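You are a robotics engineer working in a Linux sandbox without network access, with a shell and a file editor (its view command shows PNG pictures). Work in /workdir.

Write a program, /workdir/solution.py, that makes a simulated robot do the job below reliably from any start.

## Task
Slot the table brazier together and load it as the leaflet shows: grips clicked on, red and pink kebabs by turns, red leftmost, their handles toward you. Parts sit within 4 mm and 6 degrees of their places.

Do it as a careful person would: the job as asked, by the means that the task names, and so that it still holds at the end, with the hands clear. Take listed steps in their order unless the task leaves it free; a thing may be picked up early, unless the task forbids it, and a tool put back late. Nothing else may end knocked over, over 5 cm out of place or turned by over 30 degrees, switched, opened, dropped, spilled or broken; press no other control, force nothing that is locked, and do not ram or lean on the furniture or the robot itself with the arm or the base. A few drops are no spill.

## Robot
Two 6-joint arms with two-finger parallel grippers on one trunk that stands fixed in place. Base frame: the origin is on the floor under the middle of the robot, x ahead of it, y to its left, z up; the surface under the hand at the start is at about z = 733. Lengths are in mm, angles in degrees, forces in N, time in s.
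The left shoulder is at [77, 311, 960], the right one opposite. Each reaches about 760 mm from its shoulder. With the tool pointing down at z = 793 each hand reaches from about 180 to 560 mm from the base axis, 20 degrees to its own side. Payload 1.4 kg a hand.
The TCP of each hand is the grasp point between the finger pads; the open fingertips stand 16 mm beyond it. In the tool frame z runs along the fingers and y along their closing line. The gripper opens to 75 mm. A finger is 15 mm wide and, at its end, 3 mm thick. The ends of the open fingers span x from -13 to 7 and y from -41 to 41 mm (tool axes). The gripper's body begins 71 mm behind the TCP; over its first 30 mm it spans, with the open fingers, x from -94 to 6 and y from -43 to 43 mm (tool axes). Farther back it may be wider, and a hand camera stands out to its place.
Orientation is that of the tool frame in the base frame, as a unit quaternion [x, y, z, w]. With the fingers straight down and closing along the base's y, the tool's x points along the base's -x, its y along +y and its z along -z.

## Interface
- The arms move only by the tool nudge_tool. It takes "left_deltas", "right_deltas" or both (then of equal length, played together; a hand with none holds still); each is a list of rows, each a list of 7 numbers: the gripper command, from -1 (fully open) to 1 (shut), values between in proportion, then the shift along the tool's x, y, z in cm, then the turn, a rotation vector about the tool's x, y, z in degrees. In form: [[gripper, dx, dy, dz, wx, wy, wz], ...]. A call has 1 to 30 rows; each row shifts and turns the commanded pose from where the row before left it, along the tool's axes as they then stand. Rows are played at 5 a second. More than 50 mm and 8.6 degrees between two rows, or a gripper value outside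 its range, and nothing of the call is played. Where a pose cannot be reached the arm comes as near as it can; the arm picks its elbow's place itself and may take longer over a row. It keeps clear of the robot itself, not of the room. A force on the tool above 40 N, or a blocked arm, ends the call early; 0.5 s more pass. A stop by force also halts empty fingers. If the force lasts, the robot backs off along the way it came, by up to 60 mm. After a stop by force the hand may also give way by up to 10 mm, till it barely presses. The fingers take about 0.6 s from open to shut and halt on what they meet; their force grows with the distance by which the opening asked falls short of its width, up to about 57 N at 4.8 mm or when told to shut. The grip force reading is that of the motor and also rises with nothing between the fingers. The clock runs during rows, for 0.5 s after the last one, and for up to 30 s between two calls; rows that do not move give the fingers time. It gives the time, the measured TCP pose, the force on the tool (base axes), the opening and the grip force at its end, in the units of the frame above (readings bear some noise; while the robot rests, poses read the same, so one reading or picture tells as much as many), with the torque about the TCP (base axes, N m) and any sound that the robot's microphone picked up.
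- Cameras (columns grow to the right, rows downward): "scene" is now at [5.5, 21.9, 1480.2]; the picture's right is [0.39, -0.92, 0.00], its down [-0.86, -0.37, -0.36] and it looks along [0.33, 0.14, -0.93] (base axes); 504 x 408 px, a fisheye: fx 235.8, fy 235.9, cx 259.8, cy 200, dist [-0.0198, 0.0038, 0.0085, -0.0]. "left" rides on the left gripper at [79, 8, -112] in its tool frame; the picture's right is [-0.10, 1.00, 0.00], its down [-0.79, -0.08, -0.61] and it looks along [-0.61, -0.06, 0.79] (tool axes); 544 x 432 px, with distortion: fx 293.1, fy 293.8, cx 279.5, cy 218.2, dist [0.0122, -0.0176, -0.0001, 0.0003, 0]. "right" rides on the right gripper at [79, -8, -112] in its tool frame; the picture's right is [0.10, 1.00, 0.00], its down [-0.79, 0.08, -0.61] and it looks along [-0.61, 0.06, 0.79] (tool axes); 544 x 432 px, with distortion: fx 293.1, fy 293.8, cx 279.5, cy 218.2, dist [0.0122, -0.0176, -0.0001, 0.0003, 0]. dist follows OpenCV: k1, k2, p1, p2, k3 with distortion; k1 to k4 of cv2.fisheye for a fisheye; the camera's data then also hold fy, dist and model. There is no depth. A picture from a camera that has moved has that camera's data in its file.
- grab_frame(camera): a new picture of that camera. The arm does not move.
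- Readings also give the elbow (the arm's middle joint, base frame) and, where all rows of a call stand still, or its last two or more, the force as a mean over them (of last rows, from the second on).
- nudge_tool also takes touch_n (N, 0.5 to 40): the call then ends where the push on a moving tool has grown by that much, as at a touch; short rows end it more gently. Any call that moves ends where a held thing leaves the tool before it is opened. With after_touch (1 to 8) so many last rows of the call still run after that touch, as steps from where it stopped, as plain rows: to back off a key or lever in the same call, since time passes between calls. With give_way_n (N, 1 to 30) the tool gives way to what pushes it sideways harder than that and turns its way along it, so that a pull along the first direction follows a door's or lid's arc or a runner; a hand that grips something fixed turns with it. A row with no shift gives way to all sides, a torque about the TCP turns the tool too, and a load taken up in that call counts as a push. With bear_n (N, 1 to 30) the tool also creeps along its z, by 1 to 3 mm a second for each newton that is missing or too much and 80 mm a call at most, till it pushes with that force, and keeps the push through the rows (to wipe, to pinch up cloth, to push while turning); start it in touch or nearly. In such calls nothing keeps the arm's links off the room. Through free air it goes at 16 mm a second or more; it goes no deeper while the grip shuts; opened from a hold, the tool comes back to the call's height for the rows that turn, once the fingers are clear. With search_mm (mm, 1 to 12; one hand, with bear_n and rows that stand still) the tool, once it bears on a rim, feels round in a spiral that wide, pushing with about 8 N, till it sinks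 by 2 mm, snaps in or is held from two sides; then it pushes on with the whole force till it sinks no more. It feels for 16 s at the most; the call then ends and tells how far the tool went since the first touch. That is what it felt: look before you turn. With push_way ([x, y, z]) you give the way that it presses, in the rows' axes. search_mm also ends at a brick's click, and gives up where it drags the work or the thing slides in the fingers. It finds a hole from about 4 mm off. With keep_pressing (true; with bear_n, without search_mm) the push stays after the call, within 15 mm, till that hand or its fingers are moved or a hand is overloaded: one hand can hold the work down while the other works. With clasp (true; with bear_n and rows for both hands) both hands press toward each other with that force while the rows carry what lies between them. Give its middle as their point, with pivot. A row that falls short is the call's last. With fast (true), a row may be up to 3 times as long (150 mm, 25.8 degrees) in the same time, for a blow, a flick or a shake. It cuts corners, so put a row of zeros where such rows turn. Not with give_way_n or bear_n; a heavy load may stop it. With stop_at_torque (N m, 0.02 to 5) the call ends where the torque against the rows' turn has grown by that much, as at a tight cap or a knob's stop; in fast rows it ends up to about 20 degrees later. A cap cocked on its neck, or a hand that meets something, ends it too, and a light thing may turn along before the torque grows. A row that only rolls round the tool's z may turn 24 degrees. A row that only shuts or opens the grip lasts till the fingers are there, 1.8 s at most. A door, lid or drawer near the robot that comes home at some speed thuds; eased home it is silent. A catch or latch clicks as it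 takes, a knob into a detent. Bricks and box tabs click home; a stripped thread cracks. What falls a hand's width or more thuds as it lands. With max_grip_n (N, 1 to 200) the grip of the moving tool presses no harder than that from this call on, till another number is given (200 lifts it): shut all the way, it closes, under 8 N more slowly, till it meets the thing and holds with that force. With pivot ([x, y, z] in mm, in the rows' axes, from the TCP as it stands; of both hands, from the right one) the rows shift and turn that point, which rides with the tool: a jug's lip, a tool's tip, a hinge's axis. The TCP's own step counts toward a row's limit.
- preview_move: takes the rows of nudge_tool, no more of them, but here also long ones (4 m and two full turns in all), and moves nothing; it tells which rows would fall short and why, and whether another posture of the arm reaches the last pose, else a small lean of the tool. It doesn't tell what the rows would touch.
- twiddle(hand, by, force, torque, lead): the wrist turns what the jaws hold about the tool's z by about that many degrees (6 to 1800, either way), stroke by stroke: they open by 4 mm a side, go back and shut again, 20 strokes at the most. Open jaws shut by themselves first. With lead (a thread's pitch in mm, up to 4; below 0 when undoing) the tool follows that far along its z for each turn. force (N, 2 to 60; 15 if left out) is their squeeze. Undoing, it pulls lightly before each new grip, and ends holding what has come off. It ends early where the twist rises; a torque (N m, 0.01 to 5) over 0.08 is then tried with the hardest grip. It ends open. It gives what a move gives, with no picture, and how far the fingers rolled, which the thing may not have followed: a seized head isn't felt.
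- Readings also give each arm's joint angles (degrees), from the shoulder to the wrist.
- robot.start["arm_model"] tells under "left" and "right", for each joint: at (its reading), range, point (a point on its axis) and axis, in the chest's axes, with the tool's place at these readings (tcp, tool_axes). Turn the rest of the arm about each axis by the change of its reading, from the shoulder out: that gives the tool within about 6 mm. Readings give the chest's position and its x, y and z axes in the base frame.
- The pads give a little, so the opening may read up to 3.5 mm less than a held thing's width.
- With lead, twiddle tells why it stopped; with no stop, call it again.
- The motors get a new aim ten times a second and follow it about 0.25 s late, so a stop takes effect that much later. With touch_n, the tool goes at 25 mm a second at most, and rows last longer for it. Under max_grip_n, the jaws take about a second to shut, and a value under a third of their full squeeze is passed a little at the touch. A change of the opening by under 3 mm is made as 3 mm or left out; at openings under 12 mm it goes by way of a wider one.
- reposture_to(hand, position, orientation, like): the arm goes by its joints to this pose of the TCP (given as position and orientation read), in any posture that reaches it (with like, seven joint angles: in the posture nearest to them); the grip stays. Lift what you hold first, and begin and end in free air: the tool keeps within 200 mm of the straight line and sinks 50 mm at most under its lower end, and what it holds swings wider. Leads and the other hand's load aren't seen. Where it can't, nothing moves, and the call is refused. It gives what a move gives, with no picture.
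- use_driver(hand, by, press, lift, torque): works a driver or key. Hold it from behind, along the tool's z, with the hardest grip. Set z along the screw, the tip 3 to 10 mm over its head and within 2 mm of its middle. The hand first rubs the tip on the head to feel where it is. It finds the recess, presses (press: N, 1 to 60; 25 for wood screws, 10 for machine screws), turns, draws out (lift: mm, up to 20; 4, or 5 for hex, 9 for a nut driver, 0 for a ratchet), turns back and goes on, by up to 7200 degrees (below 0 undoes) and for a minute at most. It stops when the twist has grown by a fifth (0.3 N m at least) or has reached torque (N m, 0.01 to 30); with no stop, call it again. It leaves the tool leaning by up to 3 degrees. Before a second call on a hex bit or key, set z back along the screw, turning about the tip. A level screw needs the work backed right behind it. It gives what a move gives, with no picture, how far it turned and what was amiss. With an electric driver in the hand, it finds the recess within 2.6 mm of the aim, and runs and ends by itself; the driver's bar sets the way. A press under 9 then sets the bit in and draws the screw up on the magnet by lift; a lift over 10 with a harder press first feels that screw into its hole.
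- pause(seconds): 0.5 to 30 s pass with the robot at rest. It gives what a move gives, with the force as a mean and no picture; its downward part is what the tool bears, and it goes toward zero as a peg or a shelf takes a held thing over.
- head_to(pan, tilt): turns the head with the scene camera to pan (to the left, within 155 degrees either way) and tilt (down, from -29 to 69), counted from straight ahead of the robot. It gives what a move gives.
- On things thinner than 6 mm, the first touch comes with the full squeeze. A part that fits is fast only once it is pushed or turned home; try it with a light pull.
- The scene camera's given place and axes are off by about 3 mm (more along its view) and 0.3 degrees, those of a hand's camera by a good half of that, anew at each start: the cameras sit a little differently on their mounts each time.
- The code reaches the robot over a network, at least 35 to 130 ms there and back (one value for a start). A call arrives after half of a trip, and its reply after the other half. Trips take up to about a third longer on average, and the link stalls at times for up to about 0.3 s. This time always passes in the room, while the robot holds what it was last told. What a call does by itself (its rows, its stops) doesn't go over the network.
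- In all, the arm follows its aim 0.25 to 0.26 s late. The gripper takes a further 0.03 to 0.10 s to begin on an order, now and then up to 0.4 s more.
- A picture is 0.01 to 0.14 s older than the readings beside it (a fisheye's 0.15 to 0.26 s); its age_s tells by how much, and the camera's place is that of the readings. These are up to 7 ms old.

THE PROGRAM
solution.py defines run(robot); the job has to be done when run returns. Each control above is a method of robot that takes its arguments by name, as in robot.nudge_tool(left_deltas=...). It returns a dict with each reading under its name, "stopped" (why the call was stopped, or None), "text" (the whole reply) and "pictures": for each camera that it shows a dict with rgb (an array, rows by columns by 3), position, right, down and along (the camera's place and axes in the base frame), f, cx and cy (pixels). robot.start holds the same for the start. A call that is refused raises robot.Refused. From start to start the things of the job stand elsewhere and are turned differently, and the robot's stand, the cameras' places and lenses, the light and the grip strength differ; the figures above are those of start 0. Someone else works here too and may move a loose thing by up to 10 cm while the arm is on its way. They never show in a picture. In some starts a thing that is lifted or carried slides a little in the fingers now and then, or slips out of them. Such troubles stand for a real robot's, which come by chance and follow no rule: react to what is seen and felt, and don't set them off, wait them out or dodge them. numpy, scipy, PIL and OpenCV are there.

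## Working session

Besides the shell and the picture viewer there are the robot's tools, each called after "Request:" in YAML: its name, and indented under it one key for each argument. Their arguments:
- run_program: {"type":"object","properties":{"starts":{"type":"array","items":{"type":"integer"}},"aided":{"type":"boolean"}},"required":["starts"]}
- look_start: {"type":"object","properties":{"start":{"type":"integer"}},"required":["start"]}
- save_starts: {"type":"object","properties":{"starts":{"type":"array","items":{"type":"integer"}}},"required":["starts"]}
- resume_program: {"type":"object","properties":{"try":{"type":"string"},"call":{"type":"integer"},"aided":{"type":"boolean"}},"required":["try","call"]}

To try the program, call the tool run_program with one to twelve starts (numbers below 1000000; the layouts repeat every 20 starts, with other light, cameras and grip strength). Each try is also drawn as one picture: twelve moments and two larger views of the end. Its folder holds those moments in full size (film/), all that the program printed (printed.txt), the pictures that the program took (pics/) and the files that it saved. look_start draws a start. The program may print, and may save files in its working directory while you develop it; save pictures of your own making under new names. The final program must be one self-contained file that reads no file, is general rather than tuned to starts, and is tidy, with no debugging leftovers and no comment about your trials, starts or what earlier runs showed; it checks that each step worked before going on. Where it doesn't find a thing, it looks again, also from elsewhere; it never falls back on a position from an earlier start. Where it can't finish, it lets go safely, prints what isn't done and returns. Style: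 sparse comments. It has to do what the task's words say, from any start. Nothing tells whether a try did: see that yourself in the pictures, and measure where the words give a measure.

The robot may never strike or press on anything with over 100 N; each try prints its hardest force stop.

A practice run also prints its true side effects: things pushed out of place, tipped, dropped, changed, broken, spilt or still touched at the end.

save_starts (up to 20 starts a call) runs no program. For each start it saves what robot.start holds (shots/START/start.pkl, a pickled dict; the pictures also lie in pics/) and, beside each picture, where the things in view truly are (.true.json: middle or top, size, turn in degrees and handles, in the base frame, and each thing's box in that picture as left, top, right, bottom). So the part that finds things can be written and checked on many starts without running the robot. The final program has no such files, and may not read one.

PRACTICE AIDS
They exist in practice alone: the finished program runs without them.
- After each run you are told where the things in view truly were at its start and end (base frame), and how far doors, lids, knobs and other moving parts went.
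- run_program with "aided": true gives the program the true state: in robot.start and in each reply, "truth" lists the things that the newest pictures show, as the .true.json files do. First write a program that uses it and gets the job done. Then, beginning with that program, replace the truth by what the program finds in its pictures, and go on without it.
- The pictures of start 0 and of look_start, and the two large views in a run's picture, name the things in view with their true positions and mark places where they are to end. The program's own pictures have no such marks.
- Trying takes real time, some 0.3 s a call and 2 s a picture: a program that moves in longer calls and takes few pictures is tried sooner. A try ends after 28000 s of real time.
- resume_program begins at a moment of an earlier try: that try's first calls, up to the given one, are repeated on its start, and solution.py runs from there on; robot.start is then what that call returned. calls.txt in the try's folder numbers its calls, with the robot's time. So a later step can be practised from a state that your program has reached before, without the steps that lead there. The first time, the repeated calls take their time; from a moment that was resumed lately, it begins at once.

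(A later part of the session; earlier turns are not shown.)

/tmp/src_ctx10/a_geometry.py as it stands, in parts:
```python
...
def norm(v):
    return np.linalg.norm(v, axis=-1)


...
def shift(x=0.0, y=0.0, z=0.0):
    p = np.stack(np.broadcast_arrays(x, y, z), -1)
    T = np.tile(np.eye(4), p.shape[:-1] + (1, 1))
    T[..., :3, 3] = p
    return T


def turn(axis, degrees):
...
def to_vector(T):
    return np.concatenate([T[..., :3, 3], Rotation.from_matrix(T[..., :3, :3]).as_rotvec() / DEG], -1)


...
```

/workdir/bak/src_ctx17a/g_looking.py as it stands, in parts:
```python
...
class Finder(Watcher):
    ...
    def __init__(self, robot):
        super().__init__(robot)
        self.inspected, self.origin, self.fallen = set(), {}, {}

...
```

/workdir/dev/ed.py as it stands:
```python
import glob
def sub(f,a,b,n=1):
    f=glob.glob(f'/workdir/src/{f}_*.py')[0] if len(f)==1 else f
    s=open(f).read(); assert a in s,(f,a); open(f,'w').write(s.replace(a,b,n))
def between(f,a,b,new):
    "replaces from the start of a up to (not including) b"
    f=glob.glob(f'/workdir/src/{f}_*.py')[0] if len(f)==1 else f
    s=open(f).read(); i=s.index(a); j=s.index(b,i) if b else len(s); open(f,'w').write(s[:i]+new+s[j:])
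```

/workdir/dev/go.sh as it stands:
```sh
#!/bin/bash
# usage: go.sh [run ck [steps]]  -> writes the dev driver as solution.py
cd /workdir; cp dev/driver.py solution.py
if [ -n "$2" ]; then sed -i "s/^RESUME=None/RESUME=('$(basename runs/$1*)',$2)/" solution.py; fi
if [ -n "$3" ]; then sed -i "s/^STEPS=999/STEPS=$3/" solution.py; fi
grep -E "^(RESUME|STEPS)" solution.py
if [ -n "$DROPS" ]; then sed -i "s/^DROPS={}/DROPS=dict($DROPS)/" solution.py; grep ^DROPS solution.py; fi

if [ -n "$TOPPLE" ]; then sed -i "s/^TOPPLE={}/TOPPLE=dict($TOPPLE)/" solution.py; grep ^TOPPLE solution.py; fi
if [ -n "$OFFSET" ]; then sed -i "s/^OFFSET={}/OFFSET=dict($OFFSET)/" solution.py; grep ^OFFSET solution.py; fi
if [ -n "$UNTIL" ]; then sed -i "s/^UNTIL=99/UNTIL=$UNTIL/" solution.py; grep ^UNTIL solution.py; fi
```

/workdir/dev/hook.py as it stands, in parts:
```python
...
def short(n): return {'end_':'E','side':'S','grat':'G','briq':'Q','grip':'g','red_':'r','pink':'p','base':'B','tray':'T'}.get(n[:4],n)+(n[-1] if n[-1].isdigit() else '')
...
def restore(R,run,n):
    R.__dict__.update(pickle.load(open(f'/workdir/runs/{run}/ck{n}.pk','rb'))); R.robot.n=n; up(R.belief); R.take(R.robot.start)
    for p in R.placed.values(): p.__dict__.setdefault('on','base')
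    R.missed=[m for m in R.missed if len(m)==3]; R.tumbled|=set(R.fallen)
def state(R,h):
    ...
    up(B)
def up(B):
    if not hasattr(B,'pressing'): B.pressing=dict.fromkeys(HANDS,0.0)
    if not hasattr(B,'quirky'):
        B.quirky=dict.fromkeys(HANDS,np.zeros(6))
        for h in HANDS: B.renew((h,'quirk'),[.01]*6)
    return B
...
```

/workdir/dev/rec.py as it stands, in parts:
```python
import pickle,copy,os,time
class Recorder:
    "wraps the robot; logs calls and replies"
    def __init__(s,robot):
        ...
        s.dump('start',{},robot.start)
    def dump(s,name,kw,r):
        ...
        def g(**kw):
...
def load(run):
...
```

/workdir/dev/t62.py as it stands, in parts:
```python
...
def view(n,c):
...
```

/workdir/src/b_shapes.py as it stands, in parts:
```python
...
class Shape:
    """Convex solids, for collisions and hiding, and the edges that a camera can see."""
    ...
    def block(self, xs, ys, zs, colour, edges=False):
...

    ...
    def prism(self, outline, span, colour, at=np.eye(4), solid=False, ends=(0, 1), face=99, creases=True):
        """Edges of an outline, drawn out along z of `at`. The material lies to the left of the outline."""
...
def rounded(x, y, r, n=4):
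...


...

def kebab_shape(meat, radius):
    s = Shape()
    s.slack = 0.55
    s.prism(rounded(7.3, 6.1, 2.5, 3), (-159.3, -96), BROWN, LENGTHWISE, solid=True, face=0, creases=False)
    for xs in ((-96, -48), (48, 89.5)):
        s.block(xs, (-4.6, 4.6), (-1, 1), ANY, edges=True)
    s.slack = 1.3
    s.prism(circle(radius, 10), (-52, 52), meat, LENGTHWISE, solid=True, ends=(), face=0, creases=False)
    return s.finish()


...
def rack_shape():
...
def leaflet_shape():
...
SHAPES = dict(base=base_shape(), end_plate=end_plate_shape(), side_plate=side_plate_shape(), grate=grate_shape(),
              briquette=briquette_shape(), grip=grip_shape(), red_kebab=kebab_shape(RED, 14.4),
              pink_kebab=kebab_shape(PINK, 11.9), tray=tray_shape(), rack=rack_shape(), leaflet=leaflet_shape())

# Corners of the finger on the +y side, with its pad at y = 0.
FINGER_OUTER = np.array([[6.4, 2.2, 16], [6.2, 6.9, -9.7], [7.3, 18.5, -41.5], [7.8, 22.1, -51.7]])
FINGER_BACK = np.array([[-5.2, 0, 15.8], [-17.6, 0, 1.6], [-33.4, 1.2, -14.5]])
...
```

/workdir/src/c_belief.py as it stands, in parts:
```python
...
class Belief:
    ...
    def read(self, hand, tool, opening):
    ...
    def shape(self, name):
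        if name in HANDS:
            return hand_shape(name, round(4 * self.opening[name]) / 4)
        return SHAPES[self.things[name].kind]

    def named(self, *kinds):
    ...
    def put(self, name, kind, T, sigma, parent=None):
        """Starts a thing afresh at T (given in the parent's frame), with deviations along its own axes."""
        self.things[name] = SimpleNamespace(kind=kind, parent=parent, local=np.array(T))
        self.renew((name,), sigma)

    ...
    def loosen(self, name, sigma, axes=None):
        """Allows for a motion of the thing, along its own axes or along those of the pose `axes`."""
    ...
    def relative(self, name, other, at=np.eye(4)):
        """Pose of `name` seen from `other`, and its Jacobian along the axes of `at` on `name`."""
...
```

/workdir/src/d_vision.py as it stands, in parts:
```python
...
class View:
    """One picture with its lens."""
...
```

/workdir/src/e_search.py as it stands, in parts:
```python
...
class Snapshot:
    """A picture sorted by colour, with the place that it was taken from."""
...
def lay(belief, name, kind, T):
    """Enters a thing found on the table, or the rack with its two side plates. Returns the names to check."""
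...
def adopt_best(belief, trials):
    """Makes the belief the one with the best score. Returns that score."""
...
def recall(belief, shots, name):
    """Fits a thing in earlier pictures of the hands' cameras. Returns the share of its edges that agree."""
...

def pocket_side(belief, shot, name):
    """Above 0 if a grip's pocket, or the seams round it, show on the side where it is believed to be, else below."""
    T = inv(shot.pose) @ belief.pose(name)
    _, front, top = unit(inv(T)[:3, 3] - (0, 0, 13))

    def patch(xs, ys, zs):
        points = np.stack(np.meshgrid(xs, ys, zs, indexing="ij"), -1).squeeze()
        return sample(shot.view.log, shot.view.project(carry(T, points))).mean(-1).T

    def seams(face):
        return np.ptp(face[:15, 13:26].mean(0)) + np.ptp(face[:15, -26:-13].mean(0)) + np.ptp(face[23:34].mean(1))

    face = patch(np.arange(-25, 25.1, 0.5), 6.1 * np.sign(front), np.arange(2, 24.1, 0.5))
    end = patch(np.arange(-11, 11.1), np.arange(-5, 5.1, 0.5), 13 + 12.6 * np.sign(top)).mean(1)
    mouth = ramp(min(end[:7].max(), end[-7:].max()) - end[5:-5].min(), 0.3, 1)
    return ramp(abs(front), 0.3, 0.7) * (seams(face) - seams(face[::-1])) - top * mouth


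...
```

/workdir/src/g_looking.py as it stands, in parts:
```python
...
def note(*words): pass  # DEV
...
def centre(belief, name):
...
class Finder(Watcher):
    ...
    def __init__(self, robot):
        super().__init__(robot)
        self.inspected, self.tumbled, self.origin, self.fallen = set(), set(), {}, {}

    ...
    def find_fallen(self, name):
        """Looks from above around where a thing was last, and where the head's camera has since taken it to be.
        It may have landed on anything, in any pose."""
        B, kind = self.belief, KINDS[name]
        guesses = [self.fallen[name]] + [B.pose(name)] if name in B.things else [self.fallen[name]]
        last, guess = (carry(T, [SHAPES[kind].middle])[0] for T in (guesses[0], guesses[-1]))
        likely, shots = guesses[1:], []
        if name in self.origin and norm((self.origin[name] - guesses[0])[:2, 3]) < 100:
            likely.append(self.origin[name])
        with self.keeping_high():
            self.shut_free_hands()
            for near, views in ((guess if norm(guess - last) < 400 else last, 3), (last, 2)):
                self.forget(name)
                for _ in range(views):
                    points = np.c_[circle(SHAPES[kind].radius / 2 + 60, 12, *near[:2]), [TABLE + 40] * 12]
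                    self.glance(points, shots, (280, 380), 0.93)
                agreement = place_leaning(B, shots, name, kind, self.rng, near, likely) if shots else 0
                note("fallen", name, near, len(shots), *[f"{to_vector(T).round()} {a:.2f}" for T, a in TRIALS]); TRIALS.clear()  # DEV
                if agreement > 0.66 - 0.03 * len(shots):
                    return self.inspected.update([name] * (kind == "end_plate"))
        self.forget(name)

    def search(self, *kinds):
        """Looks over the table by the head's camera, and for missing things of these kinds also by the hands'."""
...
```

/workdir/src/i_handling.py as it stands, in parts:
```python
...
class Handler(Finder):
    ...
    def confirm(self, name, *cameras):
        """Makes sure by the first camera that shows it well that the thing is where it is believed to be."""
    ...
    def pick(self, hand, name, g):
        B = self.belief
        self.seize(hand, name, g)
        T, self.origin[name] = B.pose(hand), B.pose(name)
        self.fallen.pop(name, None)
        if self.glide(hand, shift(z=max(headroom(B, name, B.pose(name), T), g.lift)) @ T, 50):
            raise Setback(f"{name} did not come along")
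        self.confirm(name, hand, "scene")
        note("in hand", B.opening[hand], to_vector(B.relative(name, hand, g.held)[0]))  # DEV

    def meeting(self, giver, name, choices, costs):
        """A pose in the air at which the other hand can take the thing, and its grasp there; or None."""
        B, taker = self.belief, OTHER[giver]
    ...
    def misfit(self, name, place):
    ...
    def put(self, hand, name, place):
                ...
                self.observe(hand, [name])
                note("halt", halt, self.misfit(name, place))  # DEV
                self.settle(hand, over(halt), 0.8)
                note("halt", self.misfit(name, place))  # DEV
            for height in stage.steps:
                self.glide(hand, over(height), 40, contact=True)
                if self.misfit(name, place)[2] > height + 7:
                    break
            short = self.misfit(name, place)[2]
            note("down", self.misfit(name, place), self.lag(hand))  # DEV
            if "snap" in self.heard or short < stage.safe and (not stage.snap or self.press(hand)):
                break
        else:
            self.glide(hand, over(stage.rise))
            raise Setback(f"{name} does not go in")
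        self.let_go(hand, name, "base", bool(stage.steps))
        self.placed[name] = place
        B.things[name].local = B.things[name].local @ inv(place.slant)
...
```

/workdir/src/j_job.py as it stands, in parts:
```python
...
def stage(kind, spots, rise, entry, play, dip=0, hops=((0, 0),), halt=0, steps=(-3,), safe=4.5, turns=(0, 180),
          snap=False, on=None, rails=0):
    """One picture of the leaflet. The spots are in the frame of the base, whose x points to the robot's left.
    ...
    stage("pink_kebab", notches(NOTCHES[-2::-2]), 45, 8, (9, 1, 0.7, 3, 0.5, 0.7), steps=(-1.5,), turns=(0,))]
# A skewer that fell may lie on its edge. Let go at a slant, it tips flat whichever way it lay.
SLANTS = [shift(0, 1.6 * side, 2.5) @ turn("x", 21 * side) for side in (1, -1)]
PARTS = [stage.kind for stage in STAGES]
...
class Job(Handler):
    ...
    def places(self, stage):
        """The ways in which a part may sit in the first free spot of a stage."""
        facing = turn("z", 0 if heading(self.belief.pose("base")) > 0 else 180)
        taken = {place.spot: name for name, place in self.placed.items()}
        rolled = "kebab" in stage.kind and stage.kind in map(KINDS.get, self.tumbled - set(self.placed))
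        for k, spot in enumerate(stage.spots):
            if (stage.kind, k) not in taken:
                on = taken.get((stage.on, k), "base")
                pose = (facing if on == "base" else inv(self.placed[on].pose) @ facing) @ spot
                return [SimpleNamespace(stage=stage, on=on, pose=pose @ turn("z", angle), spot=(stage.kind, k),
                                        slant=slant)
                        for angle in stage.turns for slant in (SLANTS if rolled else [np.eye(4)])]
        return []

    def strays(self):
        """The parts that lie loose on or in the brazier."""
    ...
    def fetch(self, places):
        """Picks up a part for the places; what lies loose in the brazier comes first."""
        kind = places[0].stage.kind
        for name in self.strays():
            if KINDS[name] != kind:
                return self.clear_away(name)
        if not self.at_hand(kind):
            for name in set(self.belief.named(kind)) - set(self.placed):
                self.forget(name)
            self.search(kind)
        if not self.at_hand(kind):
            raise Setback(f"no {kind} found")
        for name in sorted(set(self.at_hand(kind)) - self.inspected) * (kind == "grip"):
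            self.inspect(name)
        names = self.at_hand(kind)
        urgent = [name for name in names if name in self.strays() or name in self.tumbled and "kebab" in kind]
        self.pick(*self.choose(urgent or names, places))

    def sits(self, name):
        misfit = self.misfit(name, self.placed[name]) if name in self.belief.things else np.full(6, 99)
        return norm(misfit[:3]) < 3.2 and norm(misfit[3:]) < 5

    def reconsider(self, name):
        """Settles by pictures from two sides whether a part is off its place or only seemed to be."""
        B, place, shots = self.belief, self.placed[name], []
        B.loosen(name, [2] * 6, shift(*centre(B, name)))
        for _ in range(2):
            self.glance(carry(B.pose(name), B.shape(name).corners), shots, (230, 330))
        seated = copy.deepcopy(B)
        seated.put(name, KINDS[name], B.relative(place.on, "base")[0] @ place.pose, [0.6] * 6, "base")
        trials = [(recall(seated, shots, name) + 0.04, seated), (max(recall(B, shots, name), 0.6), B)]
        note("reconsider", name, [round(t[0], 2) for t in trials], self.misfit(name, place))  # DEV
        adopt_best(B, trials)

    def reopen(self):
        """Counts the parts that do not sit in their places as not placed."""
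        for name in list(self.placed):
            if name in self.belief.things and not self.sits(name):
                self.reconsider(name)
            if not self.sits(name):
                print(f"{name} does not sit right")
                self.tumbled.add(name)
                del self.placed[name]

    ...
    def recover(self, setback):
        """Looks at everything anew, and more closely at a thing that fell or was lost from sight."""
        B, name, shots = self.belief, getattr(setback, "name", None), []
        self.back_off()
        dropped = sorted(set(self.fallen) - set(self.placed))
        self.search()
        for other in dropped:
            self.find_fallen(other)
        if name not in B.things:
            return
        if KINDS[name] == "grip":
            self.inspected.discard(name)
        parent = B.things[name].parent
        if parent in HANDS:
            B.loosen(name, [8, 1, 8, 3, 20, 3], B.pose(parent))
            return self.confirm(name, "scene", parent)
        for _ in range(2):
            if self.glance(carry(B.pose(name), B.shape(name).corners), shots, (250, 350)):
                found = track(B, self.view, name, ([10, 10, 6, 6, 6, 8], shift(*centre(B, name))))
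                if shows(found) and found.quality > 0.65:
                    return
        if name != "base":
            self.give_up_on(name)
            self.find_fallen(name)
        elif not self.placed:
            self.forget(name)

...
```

```bash
cd /workdir/dev; python3 - <<'EOF'
from ed import *
sub('b','''def kebab_shape(meat, radius):
    s = Shape()
    s.slack = 0.55
    s.prism(rounded(7.3, 6.1, 2.5, 3), (-159.3, -96), BROWN, LENGTHWISE, solid=True, face=0, creases=False)
    for xs in ((-96, -48), (48, 89.5)):
        s.block(xs, (-4.6, 4.6), (-1, 1), ANY, edges=True)
    s.slack = 1.3
''','''def kebab_shape(meat, radius, roll=np.eye(4)):
    s = Shape()
    s.slack = 0.55
    s.prism(rounded(7.3, 6.1, 2.5, 3), (-159.3, -96), BROWN, roll @ LENGTHWISE, solid=True, face=0, creases=False)
    for a, b in ((-96, -48), (48, 89.5)):
        s.prism([(a, -4.6), (b, -4.6), (b, 4.6), (a, 4.6)], (-1, 1), ANY, roll, solid=True)
    s.slack = 1.3
''')
sub('b','''rack=rack_shape(), leaflet=leaflet_shape())
''','''rack=rack_shape(), leaflet=leaflet_shape())
# A skewer that has fallen may lie with its blade on edge.
ON_EDGE = dict(red_kebab=kebab_shape(RED, 14.4, UPRIGHT), pink_kebab=kebab_shape(PINK, 11.9, UPRIGHT))
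''')
sub('c','''        return SHAPES[self.things[name].kind]
''','''        return (ON_EDGE if self.things[name].on_edge else SHAPES)[self.things[name].kind]
''')
sub('c','''SimpleNamespace(kind=kind, parent=parent, local=np.array(T))''','''SimpleNamespace(kind=kind, parent=parent, local=np.array(T), on_edge=False)''')
s=open('hook.py').read()
s=s.replace("def up(B):\n","def up(B):\n    for t in B.things.values(): t.__dict__.setdefault('on_edge',False)\n")
open('hook.py','w').write(s)
EOF
cat > t73.py <<'EOF'
from hook import *
from j_job import *
from rec import load
import glob,re,pickle,sys
def both(B,shots,name):
    out=[]
    for e in (False,True):
        t=copy.deepcopy(B); t.things[name].on_edge=e
        t.loosen(name,[1.5,1,1.5,3,0.7,0.5]); out.append(recall(t,shots,name))
    return out
def shot(run,n):
    c,p,b0,B,txt=pickle.load(open(f'{run}/obs/{n}.pk','rb'))
    return SimpleNamespace(view=View(c,p),joints=B.joints),up(B)
for run in [r for a in sys.argv[1:] for r in sorted(glob.glob(f'/workdir/runs/{a}*'))]:
    lines=open(run+'/dev.log').read().split('\n'); L={n:r for n,_,_,r in load(run)}
    def tilt_at(n,B,name):
        ts=[t for t in L[n]['truth'] if 'kebab' in t['name']]
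        return min(ts,key=lambda t:norm(np.array(t['centre'])-centre(B,name)))['tilt']
    for i,l in enumerate(lines):
        m=re.match(r'\s+fallen (\w+kebab\d) \[.*?\] (\d)',l)
        if not m: continue
        name=m[1]; obs=[int(re.match(r'\s+\[(\d+)\]',x)[1]) for x in lines[:i] if re.match(r'\s+\[\d+\] [LR]',x)][-int(m[2]):]
        j=next(k for k in range(i,len(lines)) if lines[k].startswith('CHECKPOINT'))
        B=up(pickle.load(open(f'{run}/ck{lines[j].split()[1]}.pk','rb'))['belief'])
        if name not in B.things: continue
        r=both(B,[shot(run,n)[0] for n in obs],name)
        s=f"{run[-12:]} {name:12} tilt {tilt_at(obs[-1],B,name):3} table {r[0]:.2f} {r[1]:.2f} {r[1]-r[0]:+.2f} |"
        later=[int(re.match(r'\s+\[(\d+)\]',x)[1]) for x in lines[j:] if re.match(r'\s+\[\d+\] [LR].*'+short(name)+r'\*',x)][:6]
        for n in later:
            sh,Bn=shot(run,n)
            if name not in Bn.things: break
            r=both(Bn,[sh],name); par=Bn.things[name].parent
            s+=f" {'own' if par==sh.view.camera else 'oth' if par in HANDS else par or 'tab'}{tilt_at(n,Bn,name)}:{r[1]-r[0]:+.2f}"
        print(s,flush=True)
EOF
time python3 t73.py 055 059
```

```text
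055_start211 pink_kebab3  tilt   0 table 0.78 0.65 -0.13 | tab0:-0.14 own2:+0.00 own1:+0.03 own1:-0.01 oth1:-0.06 base0:+0.03
055_start214 pink_kebab3  tilt  90 table 0.68 0.75 +0.07 | tab90:+0.14 own89:+0.22 own89:+0.13 own89:+0.13 oth89:+0.09 base90:+0.09
059_start220 pink_kebab1  tilt   0 table 0.69 0.60 -0.09 | tab0:-0.22 own0:-0.22 own20:-0.24 own19:-0.25 oth19:-0.06 base0:+0.01
059_start220 pink_kebab2  tilt  36 table 0.70 0.51 -0.18 | tab36:-0.16 tab36:-0.13 tab45:-0.07 own46:+0.05 own24:+0.00 own25:-0.01
059_start220 pink_kebab2  tilt  45 table 0.74 0.55 -0.20 | tab45:-0.07 own46:+0.05 own24:+0.00 own25:-0.01 oth25:+0.03 base0:-0.05
059_start221 red_kebab3   tilt   0 table 0.77 0.53 -0.24 | tab0:-0.20 own1:-0.15 own21:-0.11 own21:-0.13 oth21:-0.01 base0:-0.01
059_start221 pink_kebab2  tilt   0 table 0.81 0.58 -0.23 | tab0:-0.18 own1:-0.12 own21:-0.05 own21:-0.15 oth21:-0.07 base0:-0.01
059_start221 pink_kebab1  tilt   0 table 0.79 0.53 -0.26 | tab0:-0.16 own0:-0.12 own21:-0.12 own20:-0.16 oth20:-0.06 base0:+0.08
059_start221 pink_kebab3  tilt   0 table 0.79 0.60 -0.18 | tab0:-0.14 own22:-0.06 tab90:+0.19 own90:+0.34 own68:+0.14 own68:+0.17
059_start221 pink_kebab3  tilt  90 table 0.68 0.80 +0.11 | tab90:+0.19 own90:+0.34 own68:+0.14 own68:+0.17 oth68:-0.01 base0:-0.01
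059_start222 red_kebab3   tilt 180 table 0.75 0.60 -0.15 | tab180:-0.21 own180:-0.17 own159:-0.09 own159:-0.08 oth159:-0.03 base180:-0.18
059_start222 pink_kebab3  tilt   0 table 0.75 0.61 -0.14 | tab0:-0.13 own0:-0.03 own21:-0.05 own21:-0.07 oth21:-0.13 base0:-0.05
059_start223 red_kebab2   tilt   0 table 0.64 0.52 -0.12 | tab0:-0.19 own1:-0.18 own21:-0.10 own21:-0.06 oth21:-0.09 base0:+0.01
059_start223 pink_kebab3  tilt   0 table 0.78 0.61 -0.17 | tab0:-0.17 own0:-0.16 own20:-0.12 own20:-0.11 oth20:-0.01 base0:+0.04
059_start223 pink_kebab2  tilt 180 table 0.79 0.64 -0.16 | tab180:-0.18 own180:-0.12 own170:-0.19 tab180:-0.21 tab180:-0.19 own180:-0.13
059_start224 red_kebab1   tilt   0 table 0.69 0.47 -0.22 | tab0:-0.27 own0:-0.18 own21:-0.10 own21:-0.14 oth21:-0.03 base0:-0.08
059_start224 pink_kebab3  tilt  90 table 0.65 0.74 +0.09 | tab90:+0.12 own91:+0.20 own68:+0.19 own68:+0.24 oth68:-0.07 own68:+0.02
059_start224 pink_kebab1  tilt   0 table 0.78 0.61 -0.17 | tab0:-0.23 own1:-0.10 own20:-0.08 own21:-0.14 oth21:+0.05 base0:-0.01
059_start225 pink_kebab2  tilt   0 table 0.75 0.64 -0.11 | tab0:-0.07 own0:+0.01 own19:+0.02 own20:-0.01 oth20:-0.06 base0:-0.13
059_start225 pink_kebab3  tilt   0 table 0.77 0.55 -0.22 | tab0:-0.07 own3:-0.05 own22:-0.08 own21:-0.02 oth21:+0.02 base0:-0.05
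real	0m37.339s
user	0m56.043s
sys	0m0.955s
```

```bash
cd /workdir/dev; cat > t74.py <<'EOF'
from hook import *
from j_job import *
from rec import load
import glob,re,pickle,sys
exec(open('t73.py').read().split('for run in')[0])
out={}
for run in [r for a in sys.argv[1:] for r in sorted(glob.glob(f'/workdir/runs/{a}*'))]:
    lines=open(run+'/dev.log').read().split('\n'); L={n:r for n,_,_,r in load(run)}
    for i,l in enumerate(lines):
        if 'in hand' not in l: continue
        m=re.match(r'\s+\[(\d+)\] [LR].* ([rp]\d)\*',lines[i-1])
        if not m: continue
        n=int(m[1]); name={'r':'red_kebab','p':'pink_kebab'}[m[2][0]]+m[2][1]
        sh,B=shot(run,n)
        t=min([t for t in L[n]['truth'] if 'kebab' in t['name']],key=lambda t:norm(np.array(t['centre'])-centre(B,name)))['tilt']
        r=both(B,[sh],name); out.setdefault((m[2][0],round(t/45)*45),[]).append(r[1]-r[0])
for k,v in out.items(): print(k,len(v),np.sort(np.round(100*np.array(v)).astype(int)))
EOF
OMP_NUM_THREADS=1 python3 t74.py 055 059
```

```text
('r', 0) 48 [-23 -22 -21 -20 -19 -19 -19 -19 -18 -18 -18 -18 -18 -18 -18 -18 -18 -17 -17 -17 -17 -16 -16 -16 -15 -15 -15 -15 -15 -15 -14 -14 -14 -13 -13 -12 -12 -12 -12 -12 -10  -9
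  -9  -7  -7  -6  -4  -3]
('p', 0) 54 [-22 -19 -16 -16 -15 -14 -14 -12 -12 -11 -11 -10 -10 -10  -9  -9  -9  -8  -8  -8  -8  -7  -7  -6  -6  -6  -6  -6  -5  -5  -5  -5  -5  -4  -4  -4  -4  -3  -3  -3  -3  -3
  -3  -3  -2  -2  -1  -1   0   0   0   1   1   3]
('p', 90) 2 [20 22]
('p', 45) 1 [5]
('r', 180) 1 [-17]
('p', 180) 2 [-13 -12]
```

```bash
cd /workdir/dev; sed -n 20,45p ../src/c_belief.py; sed -n '/^class Snapshot/,/def lookup/p' ../src/e_search.py; python3 - <<'EOF'
from ed import *
sub('c','''(ON_EDGE if self.things[name].on_edge else SHAPES)''','''(ON_EDGE if name in self.on_edge else SHAPES)''')
sub('c','''local=np.array(T), on_edge=False)''','''local=np.array(T))''')
sub('e','''def pocket_side(belief, shot, name):''','''def settle_blade(belief, shots, name, lead):
    """Takes a skewer's blade to lie the other way, flat or on edge, if that agrees better by `lead`."""
    same, other = copy.deepcopy(belief), copy.deepcopy(belief)
    other.on_edge ^= {name}
    for trial in (same, other):
        trial.loosen(name, [1.5, 1, 1.5, 3, 0.7, 0.5])
    adopt_best(belief, [(recall(same, shots, name) + lead, belief), (recall(other, shots, name), other)])


def pocket_side(belief, shot, name):''')
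sub('g','''self.inspected, self.tumbled, self.origin, self.fallen = set(), set(), {}, {}''','''self.inspected, self.origin, self.fallen = set(), {}, {}''')
sub('g','''        self.inspected.discard(name)

    def give_up_on''','''        self.belief.on_edge.discard(name)
        self.inspected.discard(name)

    def give_up_on''')
sub('g','''        self.tumbled.add(name)
''','')
sub('g','''                if agreement > 0.66 - 0.03 * len(shots):
''','''                if agreement > 0.66 - 0.03 * len(shots):
                    if kind in ON_EDGE:
                        settle_blade(B, shots, name, 0)
                    note("on edge", B.on_edge)  # DEV
''')
sub('i','''        self.confirm(name, hand, "scene")
        note("in hand", B.opening[hand], to_vector(B.relative(name, hand, g.held)[0]))  # DEV
''','''        self.confirm(name, hand, "scene")
        if KINDS[name] in ON_EDGE:
            settle_blade(B, [Snapshot(B, self.view)], name, 0.1)
        note("in hand", B.opening[hand], to_vector(B.relative(name, hand, g.held)[0]), B.on_edge or "")  # DEV
''')
sub('i','''            short = self.misfit(name, place)[2]
''','''            short = self.misfit(name, place)[2] - place.slant[2, 3]
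''')
sub('j','''# A skewer that fell may lie on its edge. Let go at a slant, it tips flat whichever way it lay.
SLANTS = [shift(0, 1.6 * side, 2.5) @ turn("x", 21 * side) for side in (1, -1)]''','''# A skewer that is on edge is let go at a slant, from where it tips flat.
SLANTS = [shift(0, 1.6 * side, 5) @ turn("x", 21 * side) for side in (1, -1)]''')
sub('j','''        rolled = "kebab" in stage.kind and stage.kind in map(KINDS.get, self.tumbled - set(self.placed))
''','''        slants = SLANTS if stage.kind in map(KINDS.get, self.belief.on_edge - set(self.placed)) else [np.eye(4)]
''')
sub('j','''                                        slant=slant)
                        for angle in stage.turns for slant in (SLANTS if rolled else [np.eye(4)])]
''','''                                        slant=slant) for angle in stage.turns for slant in slants]
''')
sub('j','''name in self.strays() or name in self.tumbled and "kebab" in kind]''','''name in self.strays() or name in self.belief.on_edge]''')
sub('j','''        return norm(misfit[:3]) < 3.2 and norm(misfit[3:]) < 5
''','''        return norm(misfit[:3]) < 3.2 and norm(misfit[3:]) < 5 and name not in self.belief.on_edge
''')
sub('j','''        seated = copy.deepcopy(B)
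''','''        seated = copy.deepcopy(B)
        seated.on_edge.discard(name)
''')
sub('j','''                self.tumbled.add(name)
''','')
s=open('hook.py').read()
s=s.replace("    for t in B.things.values(): t.__dict__.setdefault('on_edge',False)\n","    B.__dict__.setdefault('on_edge',set())\n").replace("; R.tumbled|=set(R.fallen)","")
open('hook.py','w').write(s)
EOF
grep -n tumbled ../src/*.py *.py
```

```text
        self.things, self.joints, self.opening, self.mounts = {}, {}, {}, {}
        self.pressing, self.quirky = dict.fromkeys(HANDS, 0.0), dict.fromkeys(HANDS, np.zeros(6))
        self.fence, self.floor, self.front = np.array([-600.0, 800.0]), TABLE, 180.0
        for hand in HANDS:
            for part, sigma in ARM_ERRORS.items():
                self.renew((hand, part), sigma)
            usual = shift(400, 250 * SIDE[hand], 850) @ DOWN
            self.joints[hand] = backward(hand, usual)[0]
            self.constrain(hand, None, usual, [6, 6, 6, 99, 99, 99])
        self.renew(("scene", "mount"), [3, 3, 5, 0.35, 0.35, 0.35])

    def renew(self, key, sigma):
        if key not in self.blocks:
            self.blocks[key] = slice(len(self.x), len(self.x) + len(sigma))
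            self.x, self.P = np.pad(self.x, (0, len(sigma))), np.pad(self.P, (0, len(sigma)))
        b = self.blocks[key]
        self.x[b] = self.P[b] = self.P[:, b] = 0
        self.P[b, b] = np.diag(np.square(sigma))

    def value(self, *key):
        return self.x[self.blocks[key]]

    def fade(self, key, keep, sigma):
        b = self.blocks[key]
        self.x[b] *= keep
        self.P[b] *= keep[:, None]
class Snapshot:
    """A picture sorted by colour, with the place that it was taken from."""

    def __init__(self, belief, view):
        self.view, self.pose, self.joints = view, belief.pose(view.key), dict(belief.joints)
        self.hidden = self.mask(belief, HANDS, 4)
        self.paint(self.hidden, np.column_stack(grid((0, DECK[0]), np.linspace(-DECK[1], DECK[1], 9), DECK[2])))
        for hand in set(HANDS) - {view.camera}:
            for ball, radius in zip(arm_spheres(hand, belief.pose(hand)), ARM_RADII):
                self.paint(self.hidden, ball + np.vstack([np.eye(3), -np.eye(3)]) * radius * 1.2)
        features = view.features - self.wood(self.hidden | self.mask(belief, belief.things))
        light = features[..., 0].copy()
        features[..., 0] = np.clip(light, -0.7, 0.2)
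        miss = norm((features[..., None, :] - PALETTE) / (0.2, 0.3, 0.2)) ** 2
        odds = np.exp((miss.min(-1, keepdims=True) - miss) / 2)
        like = list(np.moveaxis(odds / odds.sum(-1, keepdims=True), -1, 0))
        like[DARK] = np.maximum(like[DARK] + like[WHITE] * ramp(light, -0.05, -0.25), ramp(light, -0.45, -0.6) / 2)
        reach = 2 * int(view.focal[0] * 14 / (self.pose[2, 3] - TABLE)) + 1
        like[WHITE] = cv2.morphologyEx(like[WHITE], cv2.MORPH_CLOSE, square(reach + 4))
        _, hue, saturation = np.moveaxis(cv2.blur(features, (3, 3)), -1, 0)
        like[BRASS] = ramp(light, -0.05, -0.18) * ramp(hue, 0.16, 0.04) * ramp(np.abs(saturation), 0.4, 0.25)
        like[BRASS] -= cv2.morphologyEx(like[BRASS], cv2.MORPH_OPEN, square(4 * reach))
        stripes = cv2.blur(np.abs(light - cv2.blur(light, (reach // 2 | 1,) * 2)), (reach, reach))
        like.append(ramp(stripes, 0.05, 0.15) * (cv2.blur(light, (reach, reach)) < -0.3))
        self.like, self.smooth = np.dstack(like).astype(np.float32), cv2.GaussianBlur(view.features, (0, 0), 0.8)

    def wood(self, covered):
        """The colour of the bare table, as it varies over the picture."""
        features, table = self.view.features, np.zeros_like(covered)
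        for y in range(-520, 560, 120):
            self.paint(table, np.column_stack(grid(np.linspace(220, 800, 6), (y, y + 120), TABLE)))
        bare = table > covered
        ground = features[bare] if bare.sum() > 100 else features.reshape(-1, 3)
        wood = np.median(ground[ground[:, 2] >= np.median(ground[:, 2])], 0)
        size = int(self.view.focal[0] * 170 / (self.pose[2, 3] - TABLE))
        for scale in (4 * size, size, size, size):
            weight = (bare * np.exp(-norm((features - wood - (0.08, 0, 0)) / (0.25, 0.2, 0.2)) ** 2) + 1e-4)[..., None]
            sums = np.dstack([weight * np.where(weight > 1e-3, features, wood), weight]).astype(np.float32)
            sums = cv2.blur(cv2.blur(sums, (scale, scale)), (scale, scale))
            wood = sums[..., :3] / sums[..., 3:]
        return wood

    def lookup(self, image, points, outside=0, channel=slice(None)):
t71.py:7:        R=load(run.split('/')[-1],int(m.group(1))); kind=m.group(3)+'_kebab'; name=kind+m.group(4); R.tumbled={name}; G=grasps(kind); row=[]
```

```bash
cd /workdir/dev; python3 - <<'EOF'
from ed import *
sub('c','''        self.things, self.joints, self.opening, self.mounts = {}, {}, {}, {}
''','''        self.things, self.joints, self.opening, self.mounts, self.on_edge = {}, {}, {}, {}, set()
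''')
sub('i','''settle_blade(B, [Snapshot(B, self.view)], name, 0.1)''','''settle_blade(B, [SimpleNamespace(view=self.view, joints=B.joints)], name, 0.1)''')
EOF
awk 'length>120 && !/# DEV/ {print FILENAME": "FNR}' ../src/*.py; grep -n CHECKPOINT ../runs/059_start224/dev.log | sed -n '/ 5[4-9][0-9] /p' | cut -c1-60; grep -n CHECKPOINT ../runs/055_start214/dev.log | sed -n '/ 4[0-9][0-9] /p' | cut -c1-60; cat t9.py | head -60
```

```text
226:CHECKPOINT 328 g1 clock 555 B:3/0 G:4/0 S1:4/0 S2:3/0 r1
233:CHECKPOINT 338 g1 clock 573 B:3/0 G:3/0 S1:4/0 S2:3/0 r1
238:CHECKPOINT 346 g1 clock 588 B:3/0 G:3/0 S1:3/0 S2:3/0 r1
388:CHECKPOINT 547 r2 clock 905 B:4/0 G:4/0 S1:3/0 S2:4/0 r2
398:CHECKPOINT 561 p2 clock 926 B:4/0 G:4/0 S1:3/0 S2:3/0 r2
405:CHECKPOINT 571 p2 clock 942 B:4/0 G:4/0 S1:3/0 S2:3/0 r2
456:CHECKPOINT 587 p2 clock 974 B:4/0 G:4/0 S1:3/0 S2:4/0 r2
463:CHECKPOINT 596 p2 clock 990 B:4/0 G:4/0 S1:3/0 S2:4/0 r2
166:CHECKPOINT 235 Q2 clock 405 B:4/0 G:4/1 S1:3/0 S2:3/0 r1
183:CHECKPOINT 255 Q2 clock 445 B:4/0 G:4/1 S1:3/0 S2:3/0 r1
197:CHECKPOINT 274 g2 clock 472 B:4/0 G:4/1 S1:3/0 S2:3/0 r1
204:CHECKPOINT 284 g2 clock 491 B:4/0 G:4/1 S1:3/0 S2:3/0 r1
292:CHECKPOINT 401 r3 clock 678 B:4/0 G:4/1 S1:3/0 S2:3/0 r1
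299:CHECKPOINT 410 r3 clock 693 B:4/0 G:4/1 S1:3/0 S2:3/0 r1
343:CHECKPOINT 425 r3 clock 720 B:4/0 G:4/1 S1:3/0 S2:3/0 r1
350:CHECKPOINT 436 r3 clock 746 B:4/0 G:4/1 S1:3/0 S2:3/0 r1
360:CHECKPOINT 448 p3 clock 766 B:4/0 G:4/1 S1:3/0 S2:3/0 r1
370:CHECKPOINT 464 p3 clock 797 B:4/0 G:4/1 S1:3/0 S2:3/0 r1
382:CHECKPOINT 476 p2 clock 817 B:4/0 G:4/1 S1:3/0 S2:3/0 r1
389:CHECKPOINT 485 p2 clock 832 B:4/0 G:4/1 S1:3/0 S2:3/0 r1
399:CHECKPOINT 497 p1 clock 851 B:4/0 G:4/1 S1:3/0 S2:3/0 r1
# whole job on the kinematic mock
from mock import *
import i_handling,j_job
from j_job import *
D=truths(); V='-v' in sys.argv
class Fake(Job):
    def observe(s,c,focus=(),extra=3): s.pics+=1; return {n:SimpleNamespace(ok=True,moved=False,seen=99,quality=1,step=0) for n in focus}
    def close_on(s,hand,name,g):
        s.robot.w[hand]=g.width; s.asked[hand]=g.width; s.grasp[hand]=g; s.belief.put(name,s.belief.things[name].kind,inv(g.held),[.1]*6,hand); s.story+=hand[0].upper(); return True
    def lead(s,hand,j): return j*0
    def aim_camera(s,*a,**k): return False
    view=None
    def check(s): pass
    def press(s,h): return True
    def let_go(s,hand,name,parent=None,resting=True):
        Job.let_go(s,hand,name,parent,resting)
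        if parent: s.belief.things[name].local=s.belief.relative(s._place.on,'base')[0]@s._place.pose; s.story+=f'{s._place.spot[1]} '
        else: s.story+='_'
    def put(s,hand,name,place): s._place=place; Job.put(s,hand,name,place)
if V: i_handling.note=j_job.note=lambda *a:print('>>',*a) if a[0] in('choose','put','relay','slide') else None
for s in [int(a) for a in sys.argv[1:] if a[0]!='-']:
    R=Fake(Mock(s)); B=R.belief; truth_things(B,D[s]); R.pics=0; R.story=''; t=time.time(); R.calibrated=set(HANDS); R.inspected=set(B.things)
    try:
        for k in HANDS: R.park(k)
        for k in range(70):
            if R.step(): break
        else: R.story+='LOOP'
    except Exception as e:
        R.story+=f' !!{e!r}'
        if V:
            from t12 import why
            P=next(filter(None,map(R.places,STAGES))); k=P[0].stage.kind
            for h in HANDS:
                for n in R.at_hand(k):
                    if not B.things[n].parent: print('pick',n); why(B,h,n,B.pose(n),grasps_at(h,k,B.pose(n)),top=3)
                for p in P: print('seat'); why(B,h,n,B.pose('base')@p.pose,grasps(k),p.stage.rise,4)
    print(s,B.pose('base')[:2,3],round(wrap(heading(B.pose('base'))-90,180)),R.story,f'calls {R.robot.n} pics {R.pics} {time.time()-t:.0f}s',flush=True)
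```

```bash
cd /workdir; sed -i 's/^D=truths(); V=/i_handling.settle_blade=lambda *a:None\nD=truths(); V=/' dev/t9.py; UNTIL=14 bash dev/go.sh 055_start214 410
```

```text
RESUME=('055_start214',410)
STEPS=999
UNTIL=14
```

Request:
resume_program:
  try: "055_start214"
  call: 410
  aided: true

```text
start 214: the program ran to its end; ended at 797 s after 60 calls; force stops 0; side effects: none; picture: runs/060_start214/film.png
truly, at the start (base frame, mm): brazier base middle [507.0, 110.0, 747.0], turned -88.0 degrees; brazier end plate middle [550.0, 430.0, 801.0], turned -90.0 degrees; notched side plate middle [440.0, 430.0, 776.0], turned -90.0 degrees; brazier end plate middle [605.0, 430.0, 801.0], turned -90.0 degrees; notched side plate middle [495.0, 430.0, 776.0], turned -90.0 degrees; coal grate middle [337.0, 403.0, 749.0], turned -88.0 degrees; charcoal briquette middle [317.0, 172.0, 749.0], turned 111.0 degrees; charcoal briquette middle [330.0, -14.0, 749.0], turned 30.0 degrees; lamb cube kebab middle [495.0, -148.0, 751.0], turned -92.0 degrees; minced kebab middle [492.0, -242.0, 751.0], turned -92.0 degrees; lamb cube kebab middle [493.0, -195.0, 751.0], turned -92.0 degrees; minced kebab middle [488.0, -383.0, 751.0], turned -92.0 degrees; lamb cube kebab middle [489.0, -336.0, 751.0], turned -92.0 degrees; minced kebab middle [491.0, -289.0, 751.0], turned -92.0 degrees; wooden carrying grip middle [304.0, -167.0, 739.0], turned 66.0 degrees; wooden carrying grip middle [281.0, -275.0, 746.0], turned -63.0 degrees
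truly, at the end (base frame, mm): brazier base middle [498.0, 83.0, 747.0], turned -76.0 degrees; brazier end plate middle [469.0, 201.0, 803.0], turned 14.0 degrees; notched side plate middle [435.0, 68.0, 808.0], turned 104.0 degrees; brazier end plate middle [527.0, -35.0, 803.0], turned -166.0 degrees; notched side plate middle [561.0, 98.0, 808.0], turned 104.0 degrees; coal grate middle [500.0, 84.0, 791.0], turned -76.0 degrees; charcoal briquette middle [514.0, 15.0, 795.0], turned 103.0 degrees; charcoal briquette middle [481.0, 148.0, 795.0], turned -76.0 degrees; lamb cube kebab middle [459.0, 94.0, 839.0], turned -76.0 degrees; minced kebab middle [451.0, 131.0, 839.0], turned -77.0 degrees; lamb cube kebab middle [441.0, 166.0, 839.0], turned -76.0 degrees; minced kebab middle [488.0, -383.0, 751.0], turned -92.0 degrees; lamb cube kebab middle [478.0, 19.0, 839.0], turned -77.0 degrees; minced kebab middle [461.0, 55.0, 839.0], turned -76.0 degrees; wooden carrying grip middle [527.0, -35.0, 863.0], turned -166.0 degrees; wooden carrying grip middle [469.0, 201.0, 863.0], turned 13.0 degrees
setback: pink_kebab3 has slipped out of the fingers
```

```bash
cd /workdir/dev; python3 lg.py 060_start214 -p | cut -c1-180; cd ..; UNTIL=99 bash dev/go.sh 059_start224 587
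```

```text
CK 410 r3 clock 693 t=606
  put pink_kebab3 left ('pink_kebab', 0) [2.2]
  !! f_motion.Setback: pink_kebab3 has slipped out of the fingers carry_on:34 carry_on:311 put:36 put:228 go:265 travel:256 follow:220 play:50 play:33
  [421] R r1:23/81/0.3 r3:23/91/0.4 T:14/86/0.5 G:43/68/0.2
  [423] R T:19/89/1.4 p1:20/81/0.8 p2:18/93/0.5 r2:17/87/0.6
  [425] R T:15/92/2.1 r3:20/85/1.3 B:11/90/0.2 G:28/67/0.5
  fallen pink_kebab3 [318.1 -127.3 749.3] 3 [335. -161. 762. -3. -5. -60.] 0.75 [309. -174. 744. 0. 0. -67.] 0.32 [335. -161. 762. -3. -6. -60.] 0.72 [335. -161. 764. -3. -
  on edge set()
CK 425 r3 clock 720 t=631
  choose ('left', 'pink_kebab3') edge [-21.4 0. 4.8 0. 164. 0. ] 2.8
  [429] L T:17/91/0.9 p2:9/98/0.6 B:8/96/0.8 p3*:17/95/2.2
  at grasp [0.1 0.2 0.3]
  closed 21.6 [1. 0.1 -0.7 -0. 0.1 -0. ]
  [435] L T:17/94/2.0 p3*:16/84/2.6
  in hand 21.0 [-2. -0.2 4.3 1.7 -17. -0.5]
CK 435 r3 clock 741 p3:11/0 t=649
  put pink_kebab3 left ('pink_kebab', 0) [2.4]
  [437] L S1:61/97/1.7 G:55/82/0.4 r3:24/98/1.2 p3*:16/87/0.6 B*:4/100/0.1
  blind [0.3 -0.4 16.4 0.2 -0.1 0.1]
  [440] L S1:67/94/2.4 G:48/75/0.1 g2:19/96/0.5 p3*:16/89/1.0 B*:7/83/0.2
  [441] R r1:26/77/0.3 E1:9/50/0.2 p3*:23/92/1.8 B*:4/83/0.3
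  mouth [-7.9 -0.1 11.9 1.3 9.8 0.2] [0.4 0.6 0.4 1.8 0.3 0.5]
  down [0.5 0.3 -1.7 -0.1 0.3 -0. ] [0.5 0.5 -0.1]
  [447] R r1:26/77/0.3 r2:19/100/0.3 E1:10/70/0.5 p3*:21/95/0.5
  placed [0.8 0.1 -0.2 0.9 0. -0. ]
CK 447 p3 clock 762 t=679
  choose ('right', 'pink_kebab2') edge [-44.3 0. 7.4 0. 156. 0. ] 4.3
  [451] R T:16/91/1.5 p1:24/98/1.5 p2*:24/96/0.3
  at grasp [0.2 -0.7 -0.7]
  closed 22.4 [0.9 0.5 -0.5 -0.1 0.1 0.1]
  [456] R T:16/97/1.0 p1:20/99/0.2 p2*:21/97/1.9
  in hand 22.1 [-3.6 0.1 5.1 0.4 -6.3 1. ]
CK 456 p3 clock 777 p2:12/1 t=692
  put pink_kebab2 right ('pink_kebab', 1) [4.]
  [458] R S1:78/86/2.6 G:40/73/0.5 p3:23/94/2.1 p2*:21/95/0.7 B*:4/90/0.2
  blind [0.5 0.5 16.8 0.3 -0. 0.1]
  [463] R S1:87/80/1.9 E2:24/96/0.9 g1:19/89/1.1 p2*:20/93/0.5 B*:0/0/0.0
  [464] L g2:19/82/0.5 S2:31/76/0.3 G:31/64/0.1 p2*:12/70/0.5 B*:6/90/0.4
  mouth [0.2 1.4 14.7 0.9 1.2 0.5] [0.8 0.4 1.2 1.6 0.9 0.3]
  down [0.9 0.9 -0.1 0.1 -0. -0. ] [0.6 1. 1.3]
  [470] L g2:19/77/0.4 S2:30/67/0.4 p3:14/74/1.1 p2*:12/83/0.4
  placed [0.8 0.2 0.2 -0. 0.1 0. ]
CK 470 p2 clock 797 p2:11/0 t=719
CK 470 end t=719
RESUME=('059_start224',587)
STEPS=999
UNTIL=99
```

Request:
resume_program:
  try: "059_start224"
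  call: 587
  aided: true

```text
start 224: the program ran to its end; ended at 1105 s after 70 calls; force stops 0; side effects: none; picture: runs/061_start224/film.png
truly, at the start (base frame, mm): brazier base middle [465.0, 123.0, 747.0], turned -91.0 degrees; brazier end plate middle [500.0, 430.0, 801.0], turned -90.0 degrees; notched side plate middle [390.0, 430.0, 776.0], turned -90.0 degrees; brazier end plate middle [630.0, 481.0, 746.0], turned -94.0 degrees; notched side plate middle [445.0, 430.0, 776.0], turned -90.0 degrees; coal grate middle [283.0, 442.0, 749.0], turned 91.0 degrees; charcoal briquette middle [315.0, 184.0, 749.0], turned 100.0 degrees; charcoal briquette middle [272.0, 39.0, 749.0], turned 71.0 degrees; lamb cube kebab middle [463.0, -146.0, 751.0], turned -103.0 degrees; minced kebab middle [441.0, -237.0, 751.0], turned -103.0 degrees; lamb cube kebab middle [452.0, -192.0, 751.0], turned -103.0 degrees; minced kebab middle [409.0, -375.0, 751.0], turned -103.0 degrees; lamb cube kebab middle [420.0, -329.0, 751.0], turned -103.0 degrees; minced kebab middle [430.0, -283.0, 751.0], turned -103.0 degrees; wooden carrying grip middle [223.0, -168.0, 739.0], turned 86.0 degrees; wooden carrying grip middle [216.0, -277.0, 739.0], turned 103.0 degrees
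truly, at the end (base frame, mm): brazier base middle [480.0, 90.0, 747.0], turned -84.0 degrees; brazier end plate middle [467.0, 212.0, 803.0], turned -174.0 degrees; notched side plate middle [415.0, 84.0, 808.0], turned 96.0 degrees; brazier end plate middle [492.0, -31.0, 804.0], turned 6.0 degrees; notched side plate middle [544.0, 97.0, 808.0], turned -84.0 degrees; coal grate middle [479.0, 91.0, 791.0], turned 96.0 degrees; charcoal briquette middle [486.0, 22.0, 795.0], turned 96.0 degrees; charcoal briquette middle [473.0, 159.0, 795.0], turned 96.0 degrees; lamb cube kebab middle [436.0, 183.0, 839.0], turned -84.0 degrees; minced kebab middle [439.0, 143.0, 839.0], turned -84.0 degrees; lamb cube kebab middle [443.0, 106.0, 839.0], turned -84.0 degrees; minced kebab middle [446.0, 68.0, 839.0], turned -84.0 degrees; lamb cube kebab middle [452.0, 31.0, 839.0], turned -84.0 degrees; minced kebab middle [455.0, -7.0, 839.0], turned 96.0 degrees; wooden carrying grip middle [467.0, 211.0, 863.0], turned -175.0 degrees; wooden carrying grip middle [492.0, -31.0, 863.0], turned -174.0 degrees
the brazier is assembled and loaded
```

```bash
cd /workdir/dev; python3 lg.py 061_start224 -p | cut -c1-180 | grep -v check
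```

```text
CK 587 p2 clock 975 r3:75/0 p3:5/44 t=820
  choose ('right', 'pink_kebab1') edge [-24.5 0. 7.1 0. 148. 0. ] 4.6
  [590] R T:11/99/0.6 p1*:18/99/1.1
  at grasp [0.7 -0.3 -0. ]
  closed 23.0 [1.5 -0.4 -0.4 0.1 0.3 0.2]
  [595] R T:12/100/1.1 p1*:22/95/0.9
  in hand 23.0 [0.7 0.1 0. 0.2 -0.4 0. ]
CK 595 p2 clock 986 r3:75/0 p3:5/44 t=830
  put pink_kebab1 right ('pink_kebab', 1) [3.]
  [597] R S1:50/79/1.3 g2:19/80/1.5 G:33/78/0.5 p1*:24/95/0.4 B*:0/0/0.0
  blind [0.1 -0.9 14.7 0. 0.2 -0.3]
  [600] R S1:89/77/2.6 g2:20/83/0.9 r3:23/90/1.1 p1*:23/93/0.7 B*:0/0/0.0
  [601] L g1:14/88/1.0 G:38/59/0.9 E2:29/93/0.5 p1*:10/93/0.2 B*:8/100/0.5
  mouth [-0.1 -0.5 13.4 0.2 0.3 -0.1] [0.7 0.3 0.5 1. 0.3 0.2]
  down [0.2 0.4 -0.4 -0.1 -0. 0.2] [0.2 0.3 1.1]
  [607] L g1:14/89/0.2 E2:29/91/0.4 G:35/53/1.2 p1*:11/97/1.4
  placed [0.2 -0.5 0.4 0. -0.2 -0.3]
CK 607 p1 clock 1005 p3:5/44 t=852
  choose ('right', 'pink_kebab3') edge [-22. 0. 4.6 0. 156. 0. ] 26.6
  [611] R g2:16/93/1.0 T:9/99/0.9 E1:26/89/0.6 p3*:16/71/0.3
  at grasp [0.8 0.7 0.1]
  closed 23.3 [0.6 -0.5 -0.8 0. 0.4 0.1]
  [617] R T:12/98/1.2 E1:29/89/1.3 g2:14/86/0.6 p3*:24/79/1.2
  in hand 23.3 [-0.8 -0.4 4.3 0.1 -3.3 0.7] {'pink_kebab3'}
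CK 617 p1 clock 1022 p3:7/71 t=865
  put pink_kebab3 right ('pink_kebab', 2) [inf inf]
  relay [253.5 128.5 747.8 -4.2 1.7 97.5] [6.2 6.2 6.4 6.2 6.2 6.3 6.3 6.4] 6.159757084447201
  [619] R B:13/97/0.7 S1:22/74/1.0 p3*:25/96/0.5
  [625] R S1:22/77/0.2 p3*:19/97/0.7
CK 625 p1 clock 1042 p3:7/45 t=888
  choose ('right', 'pink_kebab3') edge [-47.4 0. 7.7 0. 140. 0. ] 6.2
  [628] R T:10/100/0.5 S1:27/81/2.5 p3*:22/94/0.9
  at grasp [0.3 0.3 -0.2]
  closed 23.3 [-0.2 1.1 -0.1 0. 0.2 -0.3]
  [634] R S1:27/82/0.6 T:9/100/0.5 p3*:18/99/0.8
  in hand 23.3 [-0.4 0.2 -0.1 0.2 -0.1 0.2] {'pink_kebab3'}
CK 634 p1 clock 1052 p3:6/15 t=896
  put pink_kebab3 right ('pink_kebab', 2) [4.1 3.3]
  [636] R S1:46/78/1.0 r2:23/80/0.7 g2:11/76/0.6 p3*:18/100/0.3 B*:0/0/0.0
  blind [-0.4 -1.7 20.6 -20.8 0.2 0.1]
  [639] R S1:49/86/0.6 r2:23/71/0.4 T:8/82/0.7 p3*:18/99/0.3 B*:0/0/0.0
  [640] L E1:11/100/1.4 S2:27/74/1.3 p3*:18/94/1.2 B*:0/0/0.0
  mouth [-4.4 -0.9 22.2 -20.5 0.6 0.5] [0.4 0.4 0.4 1.2 0.2 0.2]
  down [0.5 -2. 4.2 -21.1 0. 0. ] [0.5 -0.3 0.7]
  [646] L S2:27/72/0.9 g2:9/82/0.5 E1:7/100/0.3 p3*:10/83/1.5
  placed [0.5 -0.5 0.7 -0.1 0.4 0.2]
CK 646 p3 clock 1073 t=921
  [649] R p3:23/74/0.4 r2:23/90/0.6 p1:18/89/0.4 B:16/93/0.4
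  doubt {'right'} 0.69 0.72 False 0.25 [-0.2 -0.1 0. 0.1 0. 0. ]
  doubt {'right'} 0.69 0.72 False 1.0 [-0.4 -0.3 0.3 -0. 0.3 -0.2]
  [651] R p3:23/62/0.5 r2:20/90/0.7 G:39/55/0.3 B:11/93/0.2
  reconsider pink_kebab3 [(0.76), 0.6] [0.6 -2. 2.7 -4.2 -1.1 -0.5]
  [654] L p2:23/91/0.1 r1:23/91/0.4 r3:20/83/0.2 B:11/98/0.6
  [656] L S1:43/86/0.8 r1:18/86/0.6 g1:12/88/1.1 g2:12/70/1.4
CK 657 end t=942
```

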